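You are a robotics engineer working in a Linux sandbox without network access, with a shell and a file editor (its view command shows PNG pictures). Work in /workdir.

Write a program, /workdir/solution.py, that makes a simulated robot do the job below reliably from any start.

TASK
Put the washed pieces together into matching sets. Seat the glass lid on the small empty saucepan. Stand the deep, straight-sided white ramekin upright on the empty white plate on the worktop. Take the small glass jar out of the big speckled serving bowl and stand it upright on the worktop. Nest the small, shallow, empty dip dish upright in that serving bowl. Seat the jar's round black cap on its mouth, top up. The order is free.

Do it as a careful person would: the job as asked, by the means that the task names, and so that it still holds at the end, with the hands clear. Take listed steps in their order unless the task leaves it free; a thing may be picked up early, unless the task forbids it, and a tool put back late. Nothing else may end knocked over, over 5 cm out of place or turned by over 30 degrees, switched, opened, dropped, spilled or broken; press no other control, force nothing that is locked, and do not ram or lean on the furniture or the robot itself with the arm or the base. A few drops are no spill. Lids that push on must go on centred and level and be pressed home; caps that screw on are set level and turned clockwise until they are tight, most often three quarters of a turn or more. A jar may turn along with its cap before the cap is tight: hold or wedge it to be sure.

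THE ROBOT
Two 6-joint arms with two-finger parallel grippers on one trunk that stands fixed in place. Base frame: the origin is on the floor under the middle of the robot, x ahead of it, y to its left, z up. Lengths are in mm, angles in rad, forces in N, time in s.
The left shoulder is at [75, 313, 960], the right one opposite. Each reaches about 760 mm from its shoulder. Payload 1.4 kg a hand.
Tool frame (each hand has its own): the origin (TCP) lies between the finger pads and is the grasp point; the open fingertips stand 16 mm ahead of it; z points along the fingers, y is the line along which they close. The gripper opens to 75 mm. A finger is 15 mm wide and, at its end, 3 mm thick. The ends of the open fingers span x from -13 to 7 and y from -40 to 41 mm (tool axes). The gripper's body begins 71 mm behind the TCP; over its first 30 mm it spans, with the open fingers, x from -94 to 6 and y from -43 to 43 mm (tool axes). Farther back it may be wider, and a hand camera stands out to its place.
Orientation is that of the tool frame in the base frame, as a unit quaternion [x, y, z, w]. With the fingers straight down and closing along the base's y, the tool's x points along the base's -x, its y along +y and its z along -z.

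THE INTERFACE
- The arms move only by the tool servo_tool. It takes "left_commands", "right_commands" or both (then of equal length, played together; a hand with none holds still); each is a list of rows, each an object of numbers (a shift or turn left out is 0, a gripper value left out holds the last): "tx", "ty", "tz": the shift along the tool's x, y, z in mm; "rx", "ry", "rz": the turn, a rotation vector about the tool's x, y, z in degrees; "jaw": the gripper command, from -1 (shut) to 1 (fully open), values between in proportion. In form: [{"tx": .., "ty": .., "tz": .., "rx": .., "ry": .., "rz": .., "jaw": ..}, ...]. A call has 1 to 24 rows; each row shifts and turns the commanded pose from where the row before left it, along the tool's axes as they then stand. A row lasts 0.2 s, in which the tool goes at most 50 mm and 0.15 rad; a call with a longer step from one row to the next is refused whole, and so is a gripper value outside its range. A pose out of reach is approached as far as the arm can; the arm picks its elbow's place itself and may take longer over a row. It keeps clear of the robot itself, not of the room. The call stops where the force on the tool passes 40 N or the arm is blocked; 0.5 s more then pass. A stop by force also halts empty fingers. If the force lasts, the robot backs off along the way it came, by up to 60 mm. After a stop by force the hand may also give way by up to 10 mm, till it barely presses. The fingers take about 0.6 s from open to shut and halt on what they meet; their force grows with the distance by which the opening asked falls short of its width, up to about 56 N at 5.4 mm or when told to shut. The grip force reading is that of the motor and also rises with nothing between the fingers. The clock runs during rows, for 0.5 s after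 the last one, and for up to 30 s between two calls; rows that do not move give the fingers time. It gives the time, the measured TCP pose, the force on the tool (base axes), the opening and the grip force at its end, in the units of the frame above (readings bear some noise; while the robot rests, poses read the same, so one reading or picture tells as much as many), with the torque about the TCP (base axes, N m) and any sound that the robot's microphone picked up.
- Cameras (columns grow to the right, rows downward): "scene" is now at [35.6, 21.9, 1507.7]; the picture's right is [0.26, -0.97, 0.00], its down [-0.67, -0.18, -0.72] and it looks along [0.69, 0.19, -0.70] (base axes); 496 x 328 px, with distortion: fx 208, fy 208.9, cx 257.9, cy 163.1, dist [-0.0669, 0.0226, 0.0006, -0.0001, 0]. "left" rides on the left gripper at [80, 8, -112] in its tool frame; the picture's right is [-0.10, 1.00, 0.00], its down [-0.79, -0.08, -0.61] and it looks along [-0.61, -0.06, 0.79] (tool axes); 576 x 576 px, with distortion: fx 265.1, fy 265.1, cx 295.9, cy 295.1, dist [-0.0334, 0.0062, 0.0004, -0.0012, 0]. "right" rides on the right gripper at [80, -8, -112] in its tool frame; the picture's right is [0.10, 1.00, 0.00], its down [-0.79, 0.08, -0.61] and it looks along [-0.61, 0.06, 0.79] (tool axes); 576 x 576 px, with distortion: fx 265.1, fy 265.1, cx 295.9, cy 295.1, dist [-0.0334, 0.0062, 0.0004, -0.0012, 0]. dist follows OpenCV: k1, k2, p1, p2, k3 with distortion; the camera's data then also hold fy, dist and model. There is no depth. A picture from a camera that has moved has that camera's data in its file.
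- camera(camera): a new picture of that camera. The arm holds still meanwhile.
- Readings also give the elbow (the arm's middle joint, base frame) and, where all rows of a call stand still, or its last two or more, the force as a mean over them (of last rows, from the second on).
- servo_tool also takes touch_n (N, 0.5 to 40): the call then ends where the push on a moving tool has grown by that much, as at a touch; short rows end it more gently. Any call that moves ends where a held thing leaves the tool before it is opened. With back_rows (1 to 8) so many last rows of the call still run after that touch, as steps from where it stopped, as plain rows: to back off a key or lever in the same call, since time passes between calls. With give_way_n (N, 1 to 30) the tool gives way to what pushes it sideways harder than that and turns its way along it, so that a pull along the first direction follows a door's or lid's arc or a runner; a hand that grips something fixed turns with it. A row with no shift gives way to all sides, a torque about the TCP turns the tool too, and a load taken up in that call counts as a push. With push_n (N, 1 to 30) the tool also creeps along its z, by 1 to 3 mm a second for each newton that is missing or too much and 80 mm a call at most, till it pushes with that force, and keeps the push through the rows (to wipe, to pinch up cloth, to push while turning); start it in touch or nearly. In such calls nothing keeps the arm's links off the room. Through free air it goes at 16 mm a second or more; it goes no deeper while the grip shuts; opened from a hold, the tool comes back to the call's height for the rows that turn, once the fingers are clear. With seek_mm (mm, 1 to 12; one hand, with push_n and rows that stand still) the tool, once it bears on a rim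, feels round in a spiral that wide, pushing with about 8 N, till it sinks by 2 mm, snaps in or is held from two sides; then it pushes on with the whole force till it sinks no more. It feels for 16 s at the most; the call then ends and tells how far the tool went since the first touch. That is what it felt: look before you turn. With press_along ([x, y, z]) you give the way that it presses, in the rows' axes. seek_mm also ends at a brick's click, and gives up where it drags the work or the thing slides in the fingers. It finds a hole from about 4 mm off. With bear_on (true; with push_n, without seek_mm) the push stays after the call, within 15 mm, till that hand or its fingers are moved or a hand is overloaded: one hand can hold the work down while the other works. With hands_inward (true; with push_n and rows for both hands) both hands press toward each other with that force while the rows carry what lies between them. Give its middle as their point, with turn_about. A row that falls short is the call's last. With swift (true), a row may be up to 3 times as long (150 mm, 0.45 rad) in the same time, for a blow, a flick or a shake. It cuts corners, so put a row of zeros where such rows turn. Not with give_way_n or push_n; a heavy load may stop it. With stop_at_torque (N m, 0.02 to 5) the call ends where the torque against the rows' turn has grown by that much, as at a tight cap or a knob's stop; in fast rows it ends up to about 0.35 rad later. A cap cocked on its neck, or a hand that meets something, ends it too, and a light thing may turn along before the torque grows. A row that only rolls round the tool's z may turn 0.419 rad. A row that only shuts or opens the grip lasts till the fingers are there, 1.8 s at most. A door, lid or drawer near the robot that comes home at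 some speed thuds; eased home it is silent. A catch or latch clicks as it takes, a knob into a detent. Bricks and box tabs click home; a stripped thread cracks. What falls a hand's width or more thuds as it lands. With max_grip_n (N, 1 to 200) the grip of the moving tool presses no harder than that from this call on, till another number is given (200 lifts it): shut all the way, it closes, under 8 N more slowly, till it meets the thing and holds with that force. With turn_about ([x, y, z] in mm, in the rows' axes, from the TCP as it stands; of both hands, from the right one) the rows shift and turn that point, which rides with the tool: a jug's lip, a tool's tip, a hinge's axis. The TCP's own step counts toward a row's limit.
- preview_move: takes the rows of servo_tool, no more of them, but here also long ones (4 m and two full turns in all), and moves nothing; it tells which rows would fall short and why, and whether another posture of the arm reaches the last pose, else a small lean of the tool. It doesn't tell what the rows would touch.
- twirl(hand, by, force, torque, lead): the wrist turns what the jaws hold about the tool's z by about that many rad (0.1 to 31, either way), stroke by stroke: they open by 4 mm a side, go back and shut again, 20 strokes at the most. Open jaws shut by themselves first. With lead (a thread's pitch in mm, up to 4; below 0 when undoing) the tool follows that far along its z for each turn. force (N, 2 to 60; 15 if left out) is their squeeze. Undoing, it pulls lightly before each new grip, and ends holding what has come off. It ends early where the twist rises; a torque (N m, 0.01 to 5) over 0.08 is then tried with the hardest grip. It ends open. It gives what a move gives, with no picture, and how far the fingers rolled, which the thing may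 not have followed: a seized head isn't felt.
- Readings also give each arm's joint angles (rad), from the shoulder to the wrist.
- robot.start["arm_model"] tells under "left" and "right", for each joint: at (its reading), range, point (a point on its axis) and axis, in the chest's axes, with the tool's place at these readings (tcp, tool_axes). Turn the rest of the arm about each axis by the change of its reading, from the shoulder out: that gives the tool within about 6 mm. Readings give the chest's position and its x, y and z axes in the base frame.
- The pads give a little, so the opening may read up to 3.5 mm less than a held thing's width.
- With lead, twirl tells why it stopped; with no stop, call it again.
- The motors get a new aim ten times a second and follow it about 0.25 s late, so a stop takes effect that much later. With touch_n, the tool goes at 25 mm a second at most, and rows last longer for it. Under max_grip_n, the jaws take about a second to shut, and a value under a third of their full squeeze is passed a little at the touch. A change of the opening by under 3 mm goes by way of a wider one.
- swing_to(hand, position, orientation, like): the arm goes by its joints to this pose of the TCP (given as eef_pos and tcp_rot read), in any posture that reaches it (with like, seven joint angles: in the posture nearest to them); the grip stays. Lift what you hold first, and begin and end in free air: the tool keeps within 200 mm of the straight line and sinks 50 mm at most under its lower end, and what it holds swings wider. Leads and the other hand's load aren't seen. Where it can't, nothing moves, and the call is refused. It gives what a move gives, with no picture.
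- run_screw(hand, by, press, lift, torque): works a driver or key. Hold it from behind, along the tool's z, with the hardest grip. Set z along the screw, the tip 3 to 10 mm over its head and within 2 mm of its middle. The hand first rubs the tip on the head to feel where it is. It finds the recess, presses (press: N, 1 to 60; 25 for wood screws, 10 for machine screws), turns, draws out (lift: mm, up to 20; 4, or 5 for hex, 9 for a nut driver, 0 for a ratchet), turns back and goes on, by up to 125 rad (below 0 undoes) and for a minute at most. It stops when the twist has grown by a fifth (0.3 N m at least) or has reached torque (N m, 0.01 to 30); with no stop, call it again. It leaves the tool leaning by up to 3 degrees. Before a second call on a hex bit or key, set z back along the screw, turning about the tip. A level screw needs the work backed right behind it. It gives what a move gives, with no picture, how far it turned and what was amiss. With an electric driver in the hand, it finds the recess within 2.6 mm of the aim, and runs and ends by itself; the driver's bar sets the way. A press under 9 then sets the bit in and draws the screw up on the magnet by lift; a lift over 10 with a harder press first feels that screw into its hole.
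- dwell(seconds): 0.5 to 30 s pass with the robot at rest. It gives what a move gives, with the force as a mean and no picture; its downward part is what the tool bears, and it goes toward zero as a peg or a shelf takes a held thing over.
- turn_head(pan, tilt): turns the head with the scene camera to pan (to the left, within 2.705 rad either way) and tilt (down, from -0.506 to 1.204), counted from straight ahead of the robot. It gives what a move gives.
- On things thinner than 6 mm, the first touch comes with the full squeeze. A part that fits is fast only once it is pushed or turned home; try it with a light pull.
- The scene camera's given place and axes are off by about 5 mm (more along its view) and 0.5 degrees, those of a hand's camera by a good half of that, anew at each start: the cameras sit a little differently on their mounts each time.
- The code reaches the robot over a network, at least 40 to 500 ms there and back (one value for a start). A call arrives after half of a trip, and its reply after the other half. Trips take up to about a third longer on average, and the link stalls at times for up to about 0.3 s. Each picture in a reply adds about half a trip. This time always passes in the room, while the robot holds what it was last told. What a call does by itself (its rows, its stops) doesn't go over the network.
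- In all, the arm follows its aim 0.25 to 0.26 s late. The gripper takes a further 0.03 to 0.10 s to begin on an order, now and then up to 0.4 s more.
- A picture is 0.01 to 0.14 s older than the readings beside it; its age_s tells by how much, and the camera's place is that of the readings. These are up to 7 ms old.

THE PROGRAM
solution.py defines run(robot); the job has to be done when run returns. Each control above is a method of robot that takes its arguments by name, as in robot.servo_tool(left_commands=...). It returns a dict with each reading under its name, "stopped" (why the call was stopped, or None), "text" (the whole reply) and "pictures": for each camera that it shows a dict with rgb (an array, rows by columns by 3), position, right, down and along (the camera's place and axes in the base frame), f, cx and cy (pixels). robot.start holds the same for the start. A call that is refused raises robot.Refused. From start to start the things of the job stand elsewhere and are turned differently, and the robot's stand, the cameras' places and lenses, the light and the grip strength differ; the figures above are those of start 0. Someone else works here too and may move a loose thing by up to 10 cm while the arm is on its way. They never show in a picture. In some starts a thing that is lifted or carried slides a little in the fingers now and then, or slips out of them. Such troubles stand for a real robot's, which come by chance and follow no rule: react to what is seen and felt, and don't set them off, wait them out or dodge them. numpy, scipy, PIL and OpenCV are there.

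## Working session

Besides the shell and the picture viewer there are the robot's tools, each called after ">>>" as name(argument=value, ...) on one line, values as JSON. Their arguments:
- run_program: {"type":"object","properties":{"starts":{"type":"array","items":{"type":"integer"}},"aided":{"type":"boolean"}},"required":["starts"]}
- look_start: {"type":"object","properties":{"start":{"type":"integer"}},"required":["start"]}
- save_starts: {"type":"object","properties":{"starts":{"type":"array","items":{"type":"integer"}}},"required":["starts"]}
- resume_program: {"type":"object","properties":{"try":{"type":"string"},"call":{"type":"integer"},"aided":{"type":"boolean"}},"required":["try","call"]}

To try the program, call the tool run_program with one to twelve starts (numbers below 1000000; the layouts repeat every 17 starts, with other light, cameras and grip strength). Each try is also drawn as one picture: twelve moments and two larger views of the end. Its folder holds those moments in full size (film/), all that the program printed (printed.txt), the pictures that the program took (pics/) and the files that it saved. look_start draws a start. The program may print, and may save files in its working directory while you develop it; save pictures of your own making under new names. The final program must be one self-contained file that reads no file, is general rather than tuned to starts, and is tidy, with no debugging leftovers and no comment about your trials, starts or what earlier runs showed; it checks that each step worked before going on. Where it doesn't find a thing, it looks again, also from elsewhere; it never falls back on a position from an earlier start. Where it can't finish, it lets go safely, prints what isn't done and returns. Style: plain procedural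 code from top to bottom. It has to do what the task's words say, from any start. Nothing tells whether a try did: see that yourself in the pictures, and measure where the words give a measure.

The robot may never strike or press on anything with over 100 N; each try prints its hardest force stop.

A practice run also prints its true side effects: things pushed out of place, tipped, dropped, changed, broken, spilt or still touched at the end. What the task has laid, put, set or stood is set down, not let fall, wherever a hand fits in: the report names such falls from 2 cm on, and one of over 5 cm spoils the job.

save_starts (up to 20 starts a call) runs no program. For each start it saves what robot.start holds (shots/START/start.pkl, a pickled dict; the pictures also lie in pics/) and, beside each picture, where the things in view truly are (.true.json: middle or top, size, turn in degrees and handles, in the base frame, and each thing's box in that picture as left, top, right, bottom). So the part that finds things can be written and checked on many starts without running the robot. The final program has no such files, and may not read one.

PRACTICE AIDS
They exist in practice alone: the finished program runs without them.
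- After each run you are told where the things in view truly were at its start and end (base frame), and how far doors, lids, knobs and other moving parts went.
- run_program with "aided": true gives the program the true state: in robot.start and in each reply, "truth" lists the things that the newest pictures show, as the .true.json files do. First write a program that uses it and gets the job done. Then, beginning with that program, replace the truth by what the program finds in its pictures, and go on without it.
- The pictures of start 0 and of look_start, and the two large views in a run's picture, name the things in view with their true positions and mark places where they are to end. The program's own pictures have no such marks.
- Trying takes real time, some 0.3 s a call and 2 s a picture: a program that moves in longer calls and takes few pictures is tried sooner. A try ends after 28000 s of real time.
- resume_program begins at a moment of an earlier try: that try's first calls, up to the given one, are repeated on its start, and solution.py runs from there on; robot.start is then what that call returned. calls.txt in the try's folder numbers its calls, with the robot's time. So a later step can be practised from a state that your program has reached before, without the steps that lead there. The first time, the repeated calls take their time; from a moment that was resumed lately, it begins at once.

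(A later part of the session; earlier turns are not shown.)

```bash
cd /workdir/dev; ls; cat mk.sh; wc -l p1.py p2.py p3.py; cat p1.py
```

```text
an6.py
an6b.py
an6c.py
b14.sh
base0.py
cal1.py
cal2.py
cal3.py
data.py
det1.py
ed.py
ex1.py
ex2.py
ex3.py
ex4.py
ex5.py
f1.py
f2.py
fr.py
fr2.py
g1.py
grid.py
kin.py
lays.py
lg.sh
load.py
mk.sh
off.py
ov.py
p1.bak
p1.py
p2.bak
p2.py
p3.bak
p3.py
prof.py
rel.py
replay.py
ringmap.py
show.py
t1.py
t10.py
t11.py
t12.py
t13.py
t14.py
t2.py
t3.py
t4.py
t5.py
t6.py
t7.py
t8.py
t9.py
v1.py
vis0.py
wrap.py
zoom.py
#!/bin/bash
cd /workdir/dev
if [ "$1" = final ]; then cat p1.py p2.py p3.py > ../solution.py; else cat p1.py p2.py p3.py wrap.py > ../solution.py; fi
python -m py_compile ../solution.py && wc -l ../solution.py
  544 p1.py
  197 p2.py
  686 p3.py
 1427 total
"""Puts the washed pieces together: lid on pan, ramekin on plate, jar out and capped, dish in bowl.

All the pieces are bodies of revolution. Their outlines are fitted to the edges in every picture, and
one Gaussian belief holds where they are and how far the arms and cameras are off their readings.
Lengths are in mm, angles in rad unless named otherwise, and poses are 4 x 4 matrices.
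"""
import cv2
import numpy as np
from numpy.linalg import inv, norm

TOP = 900.0
SIDE = {'left': 1, 'right': -1}
OTHER = {'left': 'right', 'right': 'left'}

# Half sections (radius, height, 1 where the corner shows as a crease), from the foot outward and up.
PROFILES = {
    'bowl': [(0, 0, 0), (39, 0, 0), (46.5, 5, 0), (70.3, 20.4, 0), (87.8, 38, 0), (100.9, 61, 0),
             (105.8, 83.5, 1), (105, 85, 0), (103.2, 85, 0), (102.3, 83.8, 1), (96.5, 61, 0), (84, 40, 0),
             (67, 23, 0), (42, 8, 0), (0, 7, 0)],
    'plate': [(0, 0, 0), (60, 0, 0), (69, 3.5, 0), (86, 9.2, 0), (100.2, 18.6, 1), (99.2, 20, 0), (96, 19, 0),
              (85, 12.5, 0), (62, 7, 0), (0, 7, 0)],
    'pan': [(0, 0, 0), (75, 0, 0), (81, 2.5, 0), (84, 9, 0), (84, 88, 0), (87.5, 92.3, 1), (86.3, 93.7, 0),
            (84, 91, 0), (82, 87, 1), (81.5, 5, 0), (0, 4, 0)],
    'lid': [(0, 0, 0), (80, 0, 1), (80.6, 7, 0), (89.5, 7.2, 0), (89.9, 10.5, 1), (82, 13.7, 1), (50, 23.5, 0),
            (11.5, 31.5, 1), (9.5, 37.5, 0), (11, 43.5, 0), (18.8, 47.7, 0), (20.7, 52, 0), (20.2, 55.2, 0),
            (17, 57.3, 0), (12, 58, 1), (0, 58, 0)],
    'cap': [(0, 0, 0), (25.2, 0, 0), (24.7, 11, 0), (23, 12.5, 0), (0, 12.5, 0)],
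    'ramekin': [(0, 0, 0), (41.3, 0, 0), (42.7, 2, 0), (43.8, 36, 0), (45, 37.3, 0), (45, 44.8, 1),
                (43.9, 46, 0), (41.6, 46, 0), (40.6, 44.7, 1), (38.5, 6, 0), (0, 5, 0)],
    'dish': [(0, 0, 0), (24, 0, 0), (27.5, 3, 0), (35.2, 10, 0), (39.3, 16.5, 0), (42.4, 28.8, 1), (41.7, 30, 0),
             (40.3, 30, 0), (39.6, 28.8, 1), (36.5, 17.5, 0), (32.5, 11.5, 0), (23, 5, 0), (0, 4, 0)],
    'jar': [(0, 0, 0), (27.5, 0, 0), (30, 4, 0), (30, 53, 1), (29.7, 58, 0), (27, 65, 0), (24.2, 70, 1),
            (22.8, 76, 0), (23, 80, 0), (22.2, 85.2, 1), (20, 86, 0), (0, 86, 0)],
}
# The radii between which things show through the lid.
GLASS = (22, 78)
# What each loose piece can rest on besides the worktop: that thing, the height there, the room to the sides.
SEATS = {'lid': ('pan', 86, 8), 'ramekin': ('plate', 6.5, 45), 'dish': ('bowl', 7, 30), 'jar': ('bowl', 7, 25),
         'cap': ('jar', 80, 6)}
# What marks each thing: the least fit of its outline, the greatest brightness of its middle and the range of
# that of its face (both against the surroundings), and the range of its face against its rim.
LOOKS = {'bowl': (.34, 1.3, (.7, 1.3), (0, 9)), 'plate': (.36, 1.5, (.85, 1.5), (0, 9)),
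         'pan': (.25, .85, (.2, .75), (0, 9)), 'cap': (.5, .9, (0, .5), (0, 9)),
         'ramekin': (.22, 1.0, (.45, 1.0), (0, .84)), 'lid': (.19, .6, (.55, 1.05), (0, 9)),
         'dish': (.32, 1.4, (.6, 1.3), (.9, 9)), 'jar': (.14, 1.2, (.6, 1.3), (0, 9))}

# Edges of the right hand's fingers as its camera sees them: side, then (x, y beyond the pad, z) in tool axes.
FINGER_EDGES = [(-1, [(8.7, 2.1, 7.7), (7.7, 6.6, -14.2), (8.0, 22.0, -51.6), (6.4, 23.2, -68.2)]),
                (1, [(8.0, 1.9, 7.8), (8.6, 5.6, -15.8), (8.2, 22.8, -55.6)]),
                (-1, [(-9.0, 0, 11.3), (-43.9, 0, -44.6)]), (1, [(-9.8, 0, 11.9), (-47.2, 0, -42.5)])]
FINGER_HULL = np.array([(5, -2, 19), (5, 5, 19), (-11, -2, 15), (-11, 5, 15), (10, -2, 8), (10, 9, -15),
                        (10, -2, -65), (10, 25, -53), (10, 25, -65), (-60, -2, -60), (-60, 25, -60)], float)

# The belief: six numbers for each entry, with their spread before anything is seen.
SPREADS = {'scene': [4, 4, 6, .008, .008, .008]}
for side in SIDE:
    SPREADS[side, 'joints'] = [.012, .022, .022, .04, .018, .035]
    SPREADS[side, 'tool'] = [3, 3, 3, .018, .018, .035]
    SPREADS[side, 'flex'] = [2.5, 2.5, 2.5, .008, .008, .008]
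    SPREADS[side, 'mount'] = [2, 2, 3.3, .005, .005, .005]
STANDING = [6, 6, .3, .002, .002, .002]
SPREADS.update({name: STANDING for name in PROFILES})
SLOT = {key: slice(6 * i, 6 * i + 6) for i, key in enumerate(SPREADS)}
OUTLINE_ERROR = np.diag(np.square([.3, .3, .4, .006, .006, .006]))

# How far a piece may have slid in the fingers, or have been shifted where it stands, since it was last seen.
SLIDE, SHIFT = np.array([5, 1.5, 5, .08, .14, .08]), np.array([10, 10, 0, 0, 0, 0])
SUPPORT = .4

# The joints' friction as an angle, the first joint's play, and the joints' ranges with a margin.
FRICTION = np.array([.0028, .0085, .005, .0035, .003, .0037])
PLAY = np.array([.003, 0, 0, 0, 0, 0])
# How far each joint gives for a newton at a lever of one mm, and what the pieces weigh.
GIVE = np.array([0, 9, 12.5, 52, 0, 0]) * 1e-6
WEIGHTS = {'lid': 3.8, 'ramekin': 2.2, 'jar': 1.1, 'dish': .7, 'cap': .1, None: 0}
LOWEST = np.array([-2.4, -1.4, .46, -1.5, -1.5, -2.0])
HIGHEST = np.array([2.4, 1.9, 2.9, 1.5, 1.5, 2.0])

# How each piece is pinched: radius and height of the pinch, depth of the fingertips below it, the opening to
# come with, the range of the opening that holds it, the tool's tilts to choose from and its lean (degrees).
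PINCHES = {'lid': (0, 52, None, 75, (33, 46), range(30, 90, 5), 0),
           'jar': (0, 50, 17, 75, (52, 64), range(25, 70, 5), 0),
           'cap': (0, 7, 6, 75, (44, 54), range(15, 55, 5), 0),
           'ramekin': (41.5, 40, 17, 40, (3, 14), range(25, 70, 5), 2),
           'dish': (39.3, 24, 9, 28, (1.2, 12), range(25, 60, 5), 12)}
EMPTY = 1.2
PAD = np.array([(8, 0, -68), (8, 0, -15), (8.5, 0, 8), (5, 0, 16.5), (-9.5, 0, 12), (-46, 0, -43), (-80, 0, -68)])

# The slants at which each piece may be set down where reach or room ask for it.
SLANTS = {'lid': (0, .07, .14), 'jar': (0, .07, .14), 'cap': (0, .04), 'ramekin': (0, .07, .14), 'dish': (0, .12, .24)}
# How closely each piece is aligned before it is lowered, and how high it hovers meanwhile.
ALIGNING = {'lid': (2.5, 20), 'jar': (5, 16), 'cap': (1, 12), 'ramekin': (5, 16), 'dish': (5, 16)}
# How far off its seat's middle, how proud and how tilted a piece may end.
LIMITS = {'lid': (5, 4, .03), 'jar': (np.inf, 4, .1), 'cap': (4, 3, .09), 'ramekin': (25, 4, .08), 'dish': (28, 5, .17)}
# Screwing: one stroke and the least turn of a whole thread (degrees), and the twist (N m) of a tight cap.
STROKE, THREAD, TIGHT = 75, 240, .6

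belief, arms, things, shapes, worktop = {}, {}, {}, {}, {}
random = np.random.default_rng(0)


class Setback(Exception):
    """A step did not work: its arguments are why, and the thing that was missed, if any."""


# ---------------------------------------------------------------- poses and the arm

def frame(shift=(0, 0, 0), turn=(0, 0, 0)):
    pose = np.eye(4)
    pose[:3, :3] = cv2.Rodrigues(np.array(turn, float))[0]
    pose[:3, 3] = shift
    return pose


def twist(pose):
    return np.r_[pose[:3, 3], cv2.Rodrigues(pose[:3, :3].copy())[0].ravel()]


def carry_points(pose, points):
    return points @ pose[:3, :3].T + pose[:3, 3]


def tool_frame(place, heading, tilt, lean=0):
    """A tool that points down, is tilted away from the robot and leant sideways (degrees)."""
    return (frame(place, (0, 0, np.radians(heading))) @ frame(turn=(np.radians(lean), 0, 0))
            @ frame(turn=(0, -np.radians(tilt), 0)) @ np.diag([-1., 1, -1, 1]))


def shoulder(hand):
    return np.array([60., 300 * SIDE[hand], 960])


def forward(hand, q):
    return (frame(shoulder(hand), (0, 0, q[0])) @ frame((20, 0, 0), (0, q[1], 0))
            @ frame((0, 0, 264), (0, q[2] - .2402, 0)) @ frame((0, 0, 252.2), (0, q[3] + .2402, 0))
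            @ frame((0, 0, 74), (-q[4], 0, 0)) @ frame(turn=(0, 0, q[5])) @ frame((44, 0, 166.4)))


def inverse(hand, pose):
    """The joint angles for a tool pose, and the span from shoulder to wrist that it needs."""
    across, along = pose[:3, 0], pose[:3, 2]
    wrist = pose[:3, 3] - 166.4 * along - 44 * across - shoulder(hand)
    base = np.arctan2(wrist[1], wrist[0])
    out = np.array([np.cos(base), np.sin(base), 0])
    pitch = np.arctan2(along @ out, along[2]) % (2 * np.pi)
    ahead, up = wrist @ out - 20 - 74 * np.sin(pitch), wrist[2] - 74 * np.cos(pitch)
    span = np.hypot(ahead, up)
    bend = np.arccos(np.clip((span ** 2 - 264 ** 2 - 252.2 ** 2) / (2 * 264 * 252.2), -1, 1))
    upper = np.arctan2(ahead, up) - np.arctan2(252.2 * np.sin(bend), 264 + 252.2 * np.cos(bend))
    unrolled = out * np.cos(pitch) - (0, 0, np.sin(pitch))
    return np.array([base, upper, bend + .2402, pitch - upper - bend - .2402,
                     np.arcsin(np.clip(along[1] * out[0] - along[0] * out[1], -1, 1)),
                     np.arctan2(np.linalg.det([unrolled, across, along]), unrolled @ across)]), span


# ---------------------------------------------------------------- the belief

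def offset(key, state=None):
    values = (belief['mean'] if state is None else state)[SLOT[key]]
    return frame(values[:3], values[3:])


def tool_pose(hand, state=None, joints=None):
    """Where the tool truly is, at the present joint readings or at given ones."""
    state = belief['mean'] if state is None else state
    joints = arms[hand]['joints'] + arms[hand]['slack'] if joints is None else joints
    return (forward(hand, joints + state[SLOT[hand, 'joints']])
            @ offset((hand, 'tool'), state) @ offset((hand, 'flex'), state))


def thing_pose(name, state=None):
    thing = things[name]
    base = tool_pose(thing['hand'], state) if thing['hand'] else frame(thing['at'])
    return base @ offset(name, state) @ thing['grip']


def place_of(name):
    return thing_pose(name)[:3, 3]


def camera_pose(view, state=None):
    camera = view['camera']
    if camera == 'scene':
        return view['given'] @ offset('scene', state)
    return tool_pose(camera, state) @ arms[camera]['mount'] @ offset((camera, 'mount'), state)


def seen_pose(view, name, state):
    pose = tool_pose(view['camera'], state) if name == 'fingers' else thing_pose(name, state)
    return inv(camera_pose(view, state)) @ pose


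def forget(key, keep=0.0, spread=None):
    """Lets an entry of the belief fall back toward zero and toward its spread."""
    slot = SLOT[key]
    belief['mean'][slot] *= keep
    belief['cov'][slot] *= keep
    belief['cov'][:, slot] *= keep
    loosen(np.sqrt(1 - keep ** 2) * np.array(SPREADS[key] if spread is None else spread), key)


def loosen(spread, *keys):
    """Allows for an unknown change that some entries of the belief have made together."""
    for one in keys:
        for other in keys:
            belief['cov'][SLOT[one], SLOT[other]] += np.diag(np.square(spread))


def set_standing(name, place, on=None, spread=STANDING):
    things[name] = {'hand': None, 'at': np.array(place, float), 'grip': np.eye(4), 'on': on, 'checked': False}
    forget(name, spread=spread)


# ---------------------------------------------------------------- shapes

def make_shape(profile):
    radius, height, crease = np.array(profile, float).T
    normal = np.c_[np.diff(height), -np.diff(radius)]
    solid = np.zeros((int(4 * height.max()) + 321, int(4 * radius.max()) + 161), np.uint8)
    cv2.fillPoly(solid, [np.round(64 * np.c_[radius, height + 40]).astype(np.int32)], 1, shift=4)
    field = (cv2.distanceTransform(1 - solid, cv2.DIST_L2, 5) - cv2.distanceTransform(solid, cv2.DIST_L2, 5)) / 4
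    return {'r': radius, 'z': height, 'crease': crease > 0, 'normal': normal / norm(normal, axis=1)[:, None],
            'field': field, 'radius': radius.max(), 'height': height.max()}


def opaque_part(name):
    """The shape that hides what lies behind a thing."""
    if name != 'lid':
        return shapes[name]
    field = shapes[name]['field'].copy()
    field[:, 4 * GLASS[0]:4 * GLASS[1]] = 9
    return {**shapes[name], 'field': field}


def distance(shape, points):
    """How far points (in the thing's own axes) are from its surface, up to about 40 mm."""
    field = shape['field']
    row = np.clip(4 * points[..., 2] + 160.5, 0, field.shape[0] - 1).astype(int)
    column = np.minimum(4 * np.hypot(points[..., 0], points[..., 1]) + .5, field.shape[1] - 1).astype(int)
    return field[row, column]


def hidden(shape, points, eye, slack):
    length = norm(eye - points, axis=1)
    ray = (eye - points) / length[:, None]
    middle, reach = np.array([0, 0, shape['height'] / 2]), np.hypot(shape['radius'], shape['height'] / 2)
    closest = ((middle - points) * ray).sum(1)
    near = (norm(points + closest[:, None] * ray - middle, axis=1) < reach) & (closest > -reach)
    steps = np.clip(closest[near, None] + np.arange(-reach, reach, 1.5), 1.5, length[near, None])
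    result = np.zeros(len(points), bool)
    result[near] = (distance(shape, points[near, None] + steps[..., None] * ray[near, None]) < slack).any(1)
    return result


def contour(shape, eye, gap):
    """Points and tangents of the silhouettes and creases that are seen from the eye."""
    r, z, n = shape['r'], shape['z'], shape['normal']
    away, bearing = np.hypot(eye[0], eye[1]) + 1e-6, np.arctan2(eye[1], eye[0])
    found = []
    for i in range(1, len(r) - 1):
        count = max(12, int(2 * np.pi * r[i] / gap))
        angle = (np.arange(count) + .5) * 2 * np.pi / count
        before, after = (n[j, 0] * (away * np.cos(angle) - r[i]) + n[j, 1] * (eye[2] - z[i]) for j in (i - 1, i))
        convex = n[i - 1, 0] * n[i, 1] > n[i - 1, 1] * n[i, 0]
        angle = bearing + angle[(before * after < 0) & convex | shape['crease'][i] & ((before > 0) | (after > 0))]
        cos, sin = np.cos(angle), np.sin(angle)
        found.append(np.c_[r[i] * cos, r[i] * sin, z[i] + 0 * cos, -sin, cos, 0 * cos])
    for i in np.flatnonzero(n[:, 0] > .05):
        grazing = (r[i] - n[i, 1] * (eye[2] - z[i]) / n[i, 0]) / away
        count = round(np.hypot(r[i + 1] - r[i], z[i + 1] - z[i]) / gap)
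        if abs(grazing) < 1 and count:
            share = (np.arange(count) + .5) / count
            radius, height = r[i] + share * (r[i + 1] - r[i]), z[i] + share * (z[i + 1] - z[i])
            for angle in (bearing + np.arccos(grazing), bearing - np.arccos(grazing)):
                cos, sin = np.cos(angle), np.sin(angle)
                tangent = np.tile([-n[i, 1] * cos, -n[i, 1] * sin, n[i, 0]], (count, 1))
                found.append(np.c_[radius * cos, radius * sin, height, tangent])
    found = np.vstack(found)
    found = found[~hidden(shape, found[:, :3], eye, -.45)]
    return found[:, :3], found[:, 3:]


def finger_contour(hand):
    points, tangents = [], []
    for side, corners in FINGER_EDGES:
        corners = (np.array(corners) + (0, arms[hand]['opening'] / 2, 0)) * (1, -side * SIDE[hand], 1)
        for start, end in zip(corners, corners[1:]):
            points.append(start + np.linspace(.1, .9, 12)[:, None] * (end - start))
            tangents.append(np.tile((end - start) / norm(end - start), (12, 1)))
    return np.vstack(points), np.vstack(tangents)


# ---------------------------------------------------------------- pictures

def project(view, points):
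    lens = view['picture']
    k1, k2, p1, p2 = lens['dist'][:4]
    depth = np.maximum(points[..., 2], 1e-3)
    x, y = points[..., 0] / depth, points[..., 1] / depth
    square = np.minimum(x * x + y * y, 9)
    gain = 1 + k1 * square + k2 * square ** 2
    pixels = np.stack([lens['f'] * (x * gain + 2 * p1 * x * y + p2 * (square + 2 * x * x)) + lens['cx'],
                       lens['fy'] * (y * gain + 2 * p2 * x * y + p1 * (square + 2 * y * y)) + lens['cy']], -1)
    pixels[(depth < 20) | (square > 3.5)] = -1e4
    return pixels


def sample(image, pixels):
    flat = pixels.astype(np.float32).reshape(len(pixels), -1, 2)
    values = cv2.remap(image, flat, None, cv2.INTER_LINEAR)
    return values.reshape(pixels.shape[:-1] + image.shape[2:])


def given_pose(picture):
    pose = frame(picture['position'])
    left, _, right = np.linalg.svd(np.array([picture['right'], picture['down'], picture['along']], float).T)
    pose[:3, :3] = left @ right
    return pose


def make_view(camera, picture):
    """A picture with its colour gradients, its edge directions and the part that the hand leaves free."""
    rgb = picture['rgb'].astype(np.float32)
    grey = rgb.mean(2)
    mixed = cv2.GaussianBlur(rgb, (0, 0), .8) @ np.float32([[1 / 3, .5, .7], [1 / 3, .5, -.7], [1 / 3, -1, 0]])
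    level = 8 * (cv2.GaussianBlur(grey, (0, 0), 8)[..., None] + 25)
    gx, gy = cv2.Sobel(mixed, -1, 1, 0) / level, cv2.Sobel(mixed, -1, 0, 1) / level
    energy = (gx * gx + gy * gy).sum(2)
    noise = 4 * np.median(energy) + .004 ** 2
    scale = energy + noise + .7 * cv2.GaussianBlur(energy, (0, 0), 3)
    free = np.zeros(grey.shape, np.float32)
    free[4:-4, 4:-4] = 1
    view = {'camera': camera, 'picture': picture, 'given': given_pose(picture), 'grey': grey, 'gx': gx, 'gy': gy,
            'noise': noise, 'free': free}
    if camera in arms:
        to_camera = inv(arms[camera]['mount'] @ offset((camera, 'mount')))
        for side in (-1, 1):
            hull = (FINGER_HULL + (0, arms[camera]['opening'] / 2, 0)) * (1, side, 1)
            pixels = project(view, carry_points(to_camera, hull))
            cv2.fillConvexPoly(free, cv2.convexHull(np.round(pixels).astype(np.int32)), 0)
        free[378:, 60:520] = 0
    view['lines'] = np.dstack([(gx * gx - gy * gy).sum(2), (2 * gx * gy).sum(2)]) * (free / scale)[..., None]
    return view


def agreement(lines, pixels, normal):
    """How well the picture's edges run along an outline: 1 along it, -1 across it."""
    found = sample(lines, pixels)
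    return found[..., 0] * (normal[:, 0] ** 2 - normal[:, 1] ** 2) + found[..., 1] * 2 * normal[:, 0] * normal[:, 1]


def outlines(view, state, names, spacing=4):
    """The visible outline of each thing in the picture, and how it shifts with a twist of that thing."""
    focal = view['picture']['f']
    poses = {name: seen_pose(view, name, state) for name in {*things, *names}}
    result = {}
    for name in names:
        pose = poses[name]
        if name == 'fingers':
            gap, (points, tangents) = 3, finger_contour(view['camera'])
        else:
            gap = max(1.5, spacing * norm(pose[:3, 3]) / focal)
            points, tangents = contour(shapes[name], inv(pose)[:3, 3], gap)
            keep = sample(view['free'], project(view, carry_points(pose, points))[:, None])[:, 0] > .99
            if name == 'cap' and things[name]['hand']:
                keep &= points[:, 2] < 9  # seen from so low, the glossy top has no sure edge
            for other in things:
                if other != name:
                    back = inv(poses[other])
                    keep[keep] = ~hidden(opaque_part(other), carry_points(back @ pose, points[keep]), back[:3, 3], .3)
            points, tangents = points[keep], tangents[keep]
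        if len(points) < 8:
            continue
        seen = carry_points(pose, points)
        pixels = project(view, seen)
        shift = np.stack([100 * (project(view, seen + .01 * axis) - pixels) for axis in pose[:3, :3].T], 2)
        run = np.einsum('pij,pj->pi', shift, tangents)
        length = norm(run, axis=1) + 1e-9
        result[name] = {'pixels': pixels, 'normal': run[:, ::-1] * (1, -1) / length[:, None],
                        'shift': np.dstack([shift, np.cross(points[:, None], shift)]),
                        'weight': np.minimum(length * gap / spacing, 1), 'blur': .3 * focal / seen[:, 2]}
    return result


def edges_near(view, outline, reach):
    """Offsets and strengths of the edges that run beside each point of an outline."""
    steps = np.arange(-reach, reach + .01, .5)
    normal = outline['normal'][:, None]
    tangent = normal[..., ::-1] * (-1, 1)
    pixels = (outline['pixels'][:, None] + steps[:, None] * normal)[:, :, None]
    pixels = pixels + np.array([[-1.5], [0], [1.5]]) * tangent[:, None]
    gx, gy = sample(view['gx'], pixels).mean(2), sample(view['gy'], pixels).mean(2)
    across, along = (((gx * way[..., :1] + gy * way[..., 1:]) ** 2).sum(2) for way in (normal, tangent))
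    size = np.sqrt(across)
    before, here, after = size[:, :-2], size[:, 1:-1], size[:, 2:]
    peak = (here >= before) & (here > after)
    offsets = steps[1:-1] + .25 * peak * (before - after) / np.minimum(before - 2 * here + after, -1e-9)
    around = cv2.GaussianBlur(across, (0, 1), sigmaX=5, borderType=cv2.BORDER_REPLICATE)
    strength = np.maximum(across - 2 * along, 0) / (across + view['noise'] + .7 * around)
    return offsets, strength[:, 1:-1] * peak


def slopes(view, names):
    """How each thing's pose in the camera changes with the belief."""
    state, camera = belief['mean'], view['camera']
    result = {}
    for name in names:
        back = inv(seen_pose(view, name, state))
        result[name] = np.zeros((6, len(state)))
        for key, slot in SLOT.items():
            if key in (name, camera) or key[0] == camera:
                for i in range(slot.start, slot.stop):
                    moved = state.copy()
                    moved[i] += 1e-4
                    result[name][:, i] = twist(back @ seen_pose(view, name, moved)) / 1e-4
    return result


def guesses(view, state, cov, names, slope, blur):
    """Many states drawn about one, sorted by how well their outlines lie on the edges."""
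    values, vectors = np.linalg.eigh(cov)
    draws = random.standard_normal((3000, len(state))) * np.sqrt(abs(values))
    draws[:1000] *= random.random((1000, len(state))) < .6
    draws[:500] *= .4
    draws[0] = 0
    draws = draws @ vectors.T
    lines = cv2.GaussianBlur(view['lines'], (0, 0), blur)
    score = np.zeros(len(draws))
    for name, outline in outlines(view, state, names, 8).items():
        moves = draws @ slope[name].T @ outline['shift'].reshape(-1, 6).T
        pixels = outline['pixels'] + moves.reshape(len(draws), -1, 2)
        score += agreement(lines, pixels, outline['normal']) @ outline['weight']
    return state + draws[np.argsort(-score)]


def fine_fit(view, known, state, names, slope, widths):
    """Pulls the outlines onto the edges. Gives the new belief, each outline's support and an overall score."""
    prior = inv(known['cov'])
    for width in widths:
        found = outlines(view, state, names)
        edges = {name: edges_near(view, outline, 3 * width + 2) for name, outline in found.items()}
        step = np.zeros(len(state))
        for _ in range(5):
            stiffness, pull = prior.copy(), prior @ (known['mean'] - state)
            support, score = {}, 0
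            for name, outline in found.items():
                offsets, strength = edges[name]
                rows = np.einsum('pi,pij->pj', outline['normal'], outline['shift'])
                sigma = np.hypot(width, outline['blur'])
                miss = (offsets - (rows @ (slope[name] @ step))[:, None]) / sigma[:, None]
                votes = strength * np.exp(-.5 * miss ** 2)
                total = votes.sum(1) + 1e-9
                matched = outline['weight'] * total / (total + .15)
                weighted = rows.T * .3 * matched / sigma ** 2
                local = weighted @ rows
                damped = slope[name].T @ inv(np.eye(6) + local @ OUTLINE_ERROR)
                stiffness += damped @ local @ slope[name]
                pull += damped @ weighted @ ((votes * offsets).sum(1) / total)
                support[name] = (matched.sum() / outline['weight'].sum(), outline['weight'].sum())
                score += matched.sum() - .15 * outline['weight'].sum()
            step = np.linalg.solve(stiffness, pull)
        state = state + step
    change = state - known['mean']
    return {'mean': state, 'cov': inv(stiffness), 'support': support, 'score': score - .5 * change @ prior @ change}


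def best_fit(fits):
    return max(fits, key=lambda result: result['score'])


def fit_alone(view, state, name, slope):
    """Searches widely for one thing's pose while all else stays as in a given state."""
    slot = SLOT[name]
    own = {'mean': state.copy(), 'cov': 1e-10 * np.eye(len(state))}
    own['mean'][slot], own['cov'][slot, slot] = belief['mean'][slot], belief['cov'][slot, slot]
    centre = own['mean']
    for scale, blur, widths in ((1.2, 2.5, (3, 1.5, .9)), (.5, 1.2, (1.5, .9))):
        starts = [state, *guesses(view, centre, scale ** 2 * own['cov'], [name], slope, blur)[:8]]
        centre = state = best_fit(fine_fit(view, own, start, [name], slope, widths) for start in starts)['mean']
    return state


def fit(view, loose=None):
    """The belief that best explains a picture. The search is wider while the camera's arm is not known yet."""
    names = list(things)
    slope = slopes(view, names)
    standing = [name for name in names if not things[name]['hand']]
    best = fine_fit(view, belief, belief['mean'], names, slope, (2.5, 1.4, .9))
    known = view['camera'] == 'scene' or arms[view['camera']]['known']
    for wide in (1.2,) if known else (1.2, 1.2, .7, .7):
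        centre = belief['mean'] if wide > 1 else best['mean']
        for state in guesses(view, centre, wide ** 2 * belief['cov'], standing, slope, 2.5)[:2 if known else 6]:
            for scale, blur in ((.45, 1.8), (.2, 1.2)):
                state = guesses(view, state, scale ** 2 * belief['cov'], standing, slope, blur)[0]
            best = best_fit([best, fine_fit(view, belief, state, names, slope, (2, 1.4, .9))])
    if loose:
        state = fit_alone(view, best['mean'], loose, slope)
        best = best_fit([best, fine_fit(view, belief, state, names, slope, (2, 1.4, .9))])
    return best


def adopt(result):
    belief['mean'], belief['cov'] = result['mean'], (result['cov'] + result['cov'].T) / 2


def calibrate_mount(view, widths):
    """Finds how the hand's camera sits on its mount from where the open fingers show."""
    slope = slopes(view, ['fingers'])
    adopt(fine_fit(view, belief, belief['mean'], ['fingers'], slope, widths))


def read(reply):
    """Takes the arms' readings from a reply, and follows the play in the first joint."""
    for hand, arm in arms.items():
        angle, flip = reply[hand + '_joint angles'], -SIDE[hand]
        joints = np.array([flip * angle[0], angle[1], angle[3], angle[4], flip * (np.pi / 2 - angle[5]),
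                           flip * angle[6]])
        change = joints - arm.get('joints', joints)
        arm['slack'] = np.clip(arm['slack'] - change, -PLAY, PLAY)
        arm.update(joints=joints, opening=reply[hand + '_opening'], moment=reply[hand + '_moment'][2])


def begin(start):
    for table in (belief, arms, things, worktop):
        table.clear()
    worktop.update(doubted=[], seated={'jar'}, tight=False)
    shapes.update({name: make_shape(profile) for name, profile in PROFILES.items()})
    belief['cov'] = np.diag(np.square(np.concatenate(list(SPREADS.values()))))
    belief['mean'] = np.zeros(len(belief['cov']))
    for hand in SIDE:
        arms[hand] = {'slack': np.zeros(6), 'way': np.zeros(6), 'sag': np.zeros(6), 'known': False, 'wide': 75}
    read(start)
    for hand, arm in arms.items():
        arm['aim'], arm['looked'] = arm['joints'].copy(), forward(hand, arm['joints'])
        arm['mount'] = inv(arm['looked']) @ given_pose(start['pictures'][hand])
        calibrate_mount(make_view(hand, start['pictures'][hand]), (8, 6, 4, 2.5, 1.5, 1))


def drift(hand):
    """What was known of the arm's bending fades with the way that it has gone since its last picture."""
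    pose = forward(hand, arms[hand]['joints'])
    gone = twist(inv(arms[hand]['looked']) @ pose)
    forget((hand, 'flex'), np.exp(-(norm(gone[:3]) + 150 * norm(gone[3:]) + 3) / 250))
    arms[hand]['looked'] = pose
```

```bash
cd /workdir/dev; cat p2.py
```

```text
# ---------------------------------------------------------------- finding things

def grey_at(view, points):
    """The picture's brightness at points of the room; not a number where it does not show them."""
    pixels = project(view, carry_points(inv(camera_pose(view)), points))
    return np.where(sample(view['free'], pixels) > .99, sample(view['grey'], pixels), np.nan)


def grid(xs, ys, height):
    return np.stack(np.meshgrid(xs, ys, [height], indexing='ij'), -1)[:, :, 0]


def innermost_rise(across, grey):
    """Where the brightness last steps up along a whole line."""
    step = np.median(np.nan_to_num(np.log((grey[6:] + 5) / (grey[:-6] + 5))), axis=1)
    if step.max() < .1:
        return None
    last = np.flatnonzero(step >= .1)[-1]
    return across[3 + max(range(max(last - 6, 0), last + 1), key=lambda i: step[i])]


def find_worktop(view):
    """Finds the front and right edges of the worktop. Tells whether both show."""
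    xs, ys = np.arange(180, 600, 2.), np.arange(-760, -60, 2.)
    front = innermost_rise(xs, grey_at(view, grid(xs, np.arange(-240, 240, 4.), TOP)))
    right = front and innermost_rise(ys, grey_at(view, grid(front + np.arange(10, 700, 4.), ys, TOP)).T)
    if right:
        worktop.update(front=front, right=right)
    return bool(right)


def outline_scores(view, name, xs, ys, height):
    """How well the thing's outline fits the picture at each place of a grid."""
    camera = camera_pose(view)
    back, shape = inv(camera), shapes[name]
    scores = np.zeros((len(xs), len(ys)))
    for i in range(0, len(xs), 24):
        for j in range(0, len(ys), 24):
            places = grid(xs[i:i + 24], ys[j:j + 24], height)
            middle = places.mean((0, 1))
            points, tangents = contour(shape, camera[:3, 3] - middle, max(shape['radius'] / 7, 4))
            run = (project(view, carry_points(back, middle + points + .1 * tangents))
                   - project(view, carry_points(back, middle + points)))
            length = norm(run, axis=1) + 1e-9
            pixels = project(view, carry_points(back, places.reshape(-1, 1, 3) + points))
            along = agreement(view['lines'], pixels, run[:, ::-1] * (1, -1) / length[:, None])
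            scores[i:i + 24, j:j + 24] = (along @ length / length.sum()).reshape(places.shape[:2])
    return scores


def ring(radius, height, count=16):
    angle = np.arange(count) * 2 * np.pi / count
    return np.c_[radius * np.cos(angle), radius * np.sin(angle), np.full(count, height)]


def tone_misfit(view, name, place):
    """How much darker or lighter the place is than the thing would be."""
    def tones(radius, height):
        return np.nan_to_num(grey_at(view, place + ring(radius, height))) + 1

    if name == 'jar' and 'cap' in worktop['seated']:
        name, place = 'cap', place + (0, 0, SEATS['cap'][1])
    radius, height = shapes[name]['radius'], shapes[name]['height']
    around = np.percentile(tones(radius + 25, 0), 75)
    middle, face = np.median(tones(.1 * radius, height)), np.median(tones(.6 * radius, height))
    rim = np.median(np.max([tones(radius - inset, height) for inset in (1, 2.5, 4)], axis=0))
    _, lightest, on_worktop, on_rim = LOOKS[name]
    return max(0, middle / around - lightest, on_worktop[0] - face / around, face / around - on_worktop[1],
               2 * (on_rim[0] - face / rim), 2 * (face / rim - on_rim[1]))


def unexplained(view, names):
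    """A view without the edges that lie on the outlines of some known things."""
    lines = view['lines'].copy()
    for outline in outlines(view, belief['mean'], names, 2).values():
        for pixel in np.round(outline['pixels']).astype(int).tolist():
            cv2.circle(lines, pixel, 2, 0, -1)
    return {**view, 'lines': lines}


def candidates(view, name):
    """The best places for a thing, as (score, place, what it rests on): on the worktop or on its seat."""
    step = 3.5 if view['camera'] == 'scene' else 2.5
    areas = [(worktop['front'] + np.arange(0, 480, step), worktop['right'] + np.arange(0, 820, step), TOP, None)]
    seat, height, room = SEATS.get(name, (None, 0, 0))
    if seat in things:
        x, y, z = place_of(seat)
        areas.append((x + np.arange(-room, room, 2.), y + np.arange(-room, room, 2.), z + height, seat))
    found = []
    for xs, ys, height, on in areas:
        scores = outline_scores(unexplained(view, set(things) - {on}), name, xs, ys, height)
        scores += bool(on) * (.1 if name in worktop['seated'] else -.1)
        peaks = np.argwhere(scores == cv2.dilate(scores, np.ones((9, 9))))
        for i, j in sorted(peaks, key=lambda peak: -scores[tuple(peak)])[:12]:
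            place = np.array([xs[i], ys[j], height])
            if min(norm((place - shoulder(hand))[:2]) for hand in SIDE) < 800:
                doubts = sum(other == name and norm(place - spot) < 15 for other, spot in worktop['doubted'])
                found.append((scores[i, j] - tone_misfit(view, name, place) - .1 * doubts, place, on))
    return sorted(found, key=lambda entry: -entry[0])


def has_room(name, place, on):
    """Whether a thing could stand there without running into another one."""
    return all(norm((place - place_of(other))[:2]) > shapes[name]['radius'] + shapes[other]['radius'] - 30
               for other, thing in things.items()
               if other not in (name, on) and thing['on'] != name and not thing['hand'])


def is_missed(view, result, name):
    """Whether a thing would be in view where it is thought to be, but does not show there."""
    support, length = result['support'].get(name, (0, 0))
    return length >= (8 if view['camera'] == 'scene' else 30) and support < SUPPORT


def find_missing(view):
    """Searches a picture for each thing whose place is not known."""
    for name in sorted(LOOKS, key=lambda name: name == 'cap' and name in worktop['seated']):
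        if name in things:
            continue
        for score, place, on in candidates(view, name):
            if score >= LOOKS[name][0] and has_room(name, place, on):
                set_standing(name, place, on)
                break


def take_view(robot, camera):
    if camera in arms:
        read(robot.dwell(seconds=.8))  # the soft arm sways on after its motors have stopped
        drift(camera)
    return make_view(camera, robot.camera(camera=camera)['pictures'][camera])


def survey(robot, camera):
    """Checks the known things in a new picture, and finds the others."""
    view = take_view(robot, camera)
    if 'front' not in worktop and not find_worktop(view):
        return
    if things:
        result = fit(view)
        kept = [name for name, thing in things.items() if thing['hand'] or not is_missed(view, result, name)]
        for name in set(things) - set(kept) - {things[name]['on'] for name in kept}:
            del things[name]
    find_missing(view)
    if things:
        adopt(fit(view))


def has_view(hand):
    """Whether the hand's camera is above the worktop and has nothing right before its lens."""
    camera = camera_pose({'camera': hand})
    ahead = carry_points(camera, np.array([0, 0, 15]))
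    return camera[2, 3] > TOP + 10 and all(distance(shapes[name], carry_points(back, ahead)) > 20
                                           for name, back in obstacles().items())


def look(robot, hand, *wanted):
    """Updates the belief from the hand's camera. The wanted things may have moved a little, but have to show."""
    if not has_view(hand):
        return {}
    view = take_view(robot, hand)
    for name in wanted:
        loosen(.08 * (SLIDE if things[name]['hand'] else SHIFT), name)
    if arms[hand]['opening'] > 72 and not held_by(hand):
        calibrate_mount(view, (1.5, 1))
    result, steady = fit(view), belief['cov'].copy()
    for name in wanted:
        kept = belief['cov'].copy()
        loosen(SLIDE if things[name]['hand'] else SHIFT, name)
        moved = fit(view, name)
        if moved['score'] > result['score'] + 2 + .05 * moved['support'].get(name, (0, 0))[1]:
            result = moved
        else:
            belief['cov'] = kept
    missed = [name for name in wanted if is_missed(view, result, name)]
    if missed:
        belief['cov'] = steady
        for part in ('joints', 'tool'):
            loosen(.3 * np.array(SPREADS[hand, part]), (hand, part))
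        arms[hand]['known'] = False
        name = missed[-1]
        raise Setback(f'the {name} is not where it was thought to be', None if things[name]['hand'] else name)
    adopt(result)
    arms[hand]['known'] = arms[hand]['known'] or bool(wanted)
    return result['support']


def lose(name):
    """Drops a thing that did not show where it was thought to stand, and doubts that place from now on."""
    if name in things and not things[name]['hand']:
        worktop['doubted'].append((name, place_of(name)))
        del things[name]


def held_by(hand):
    return next((name for name, thing in things.items() if thing['hand'] == hand), None)
```

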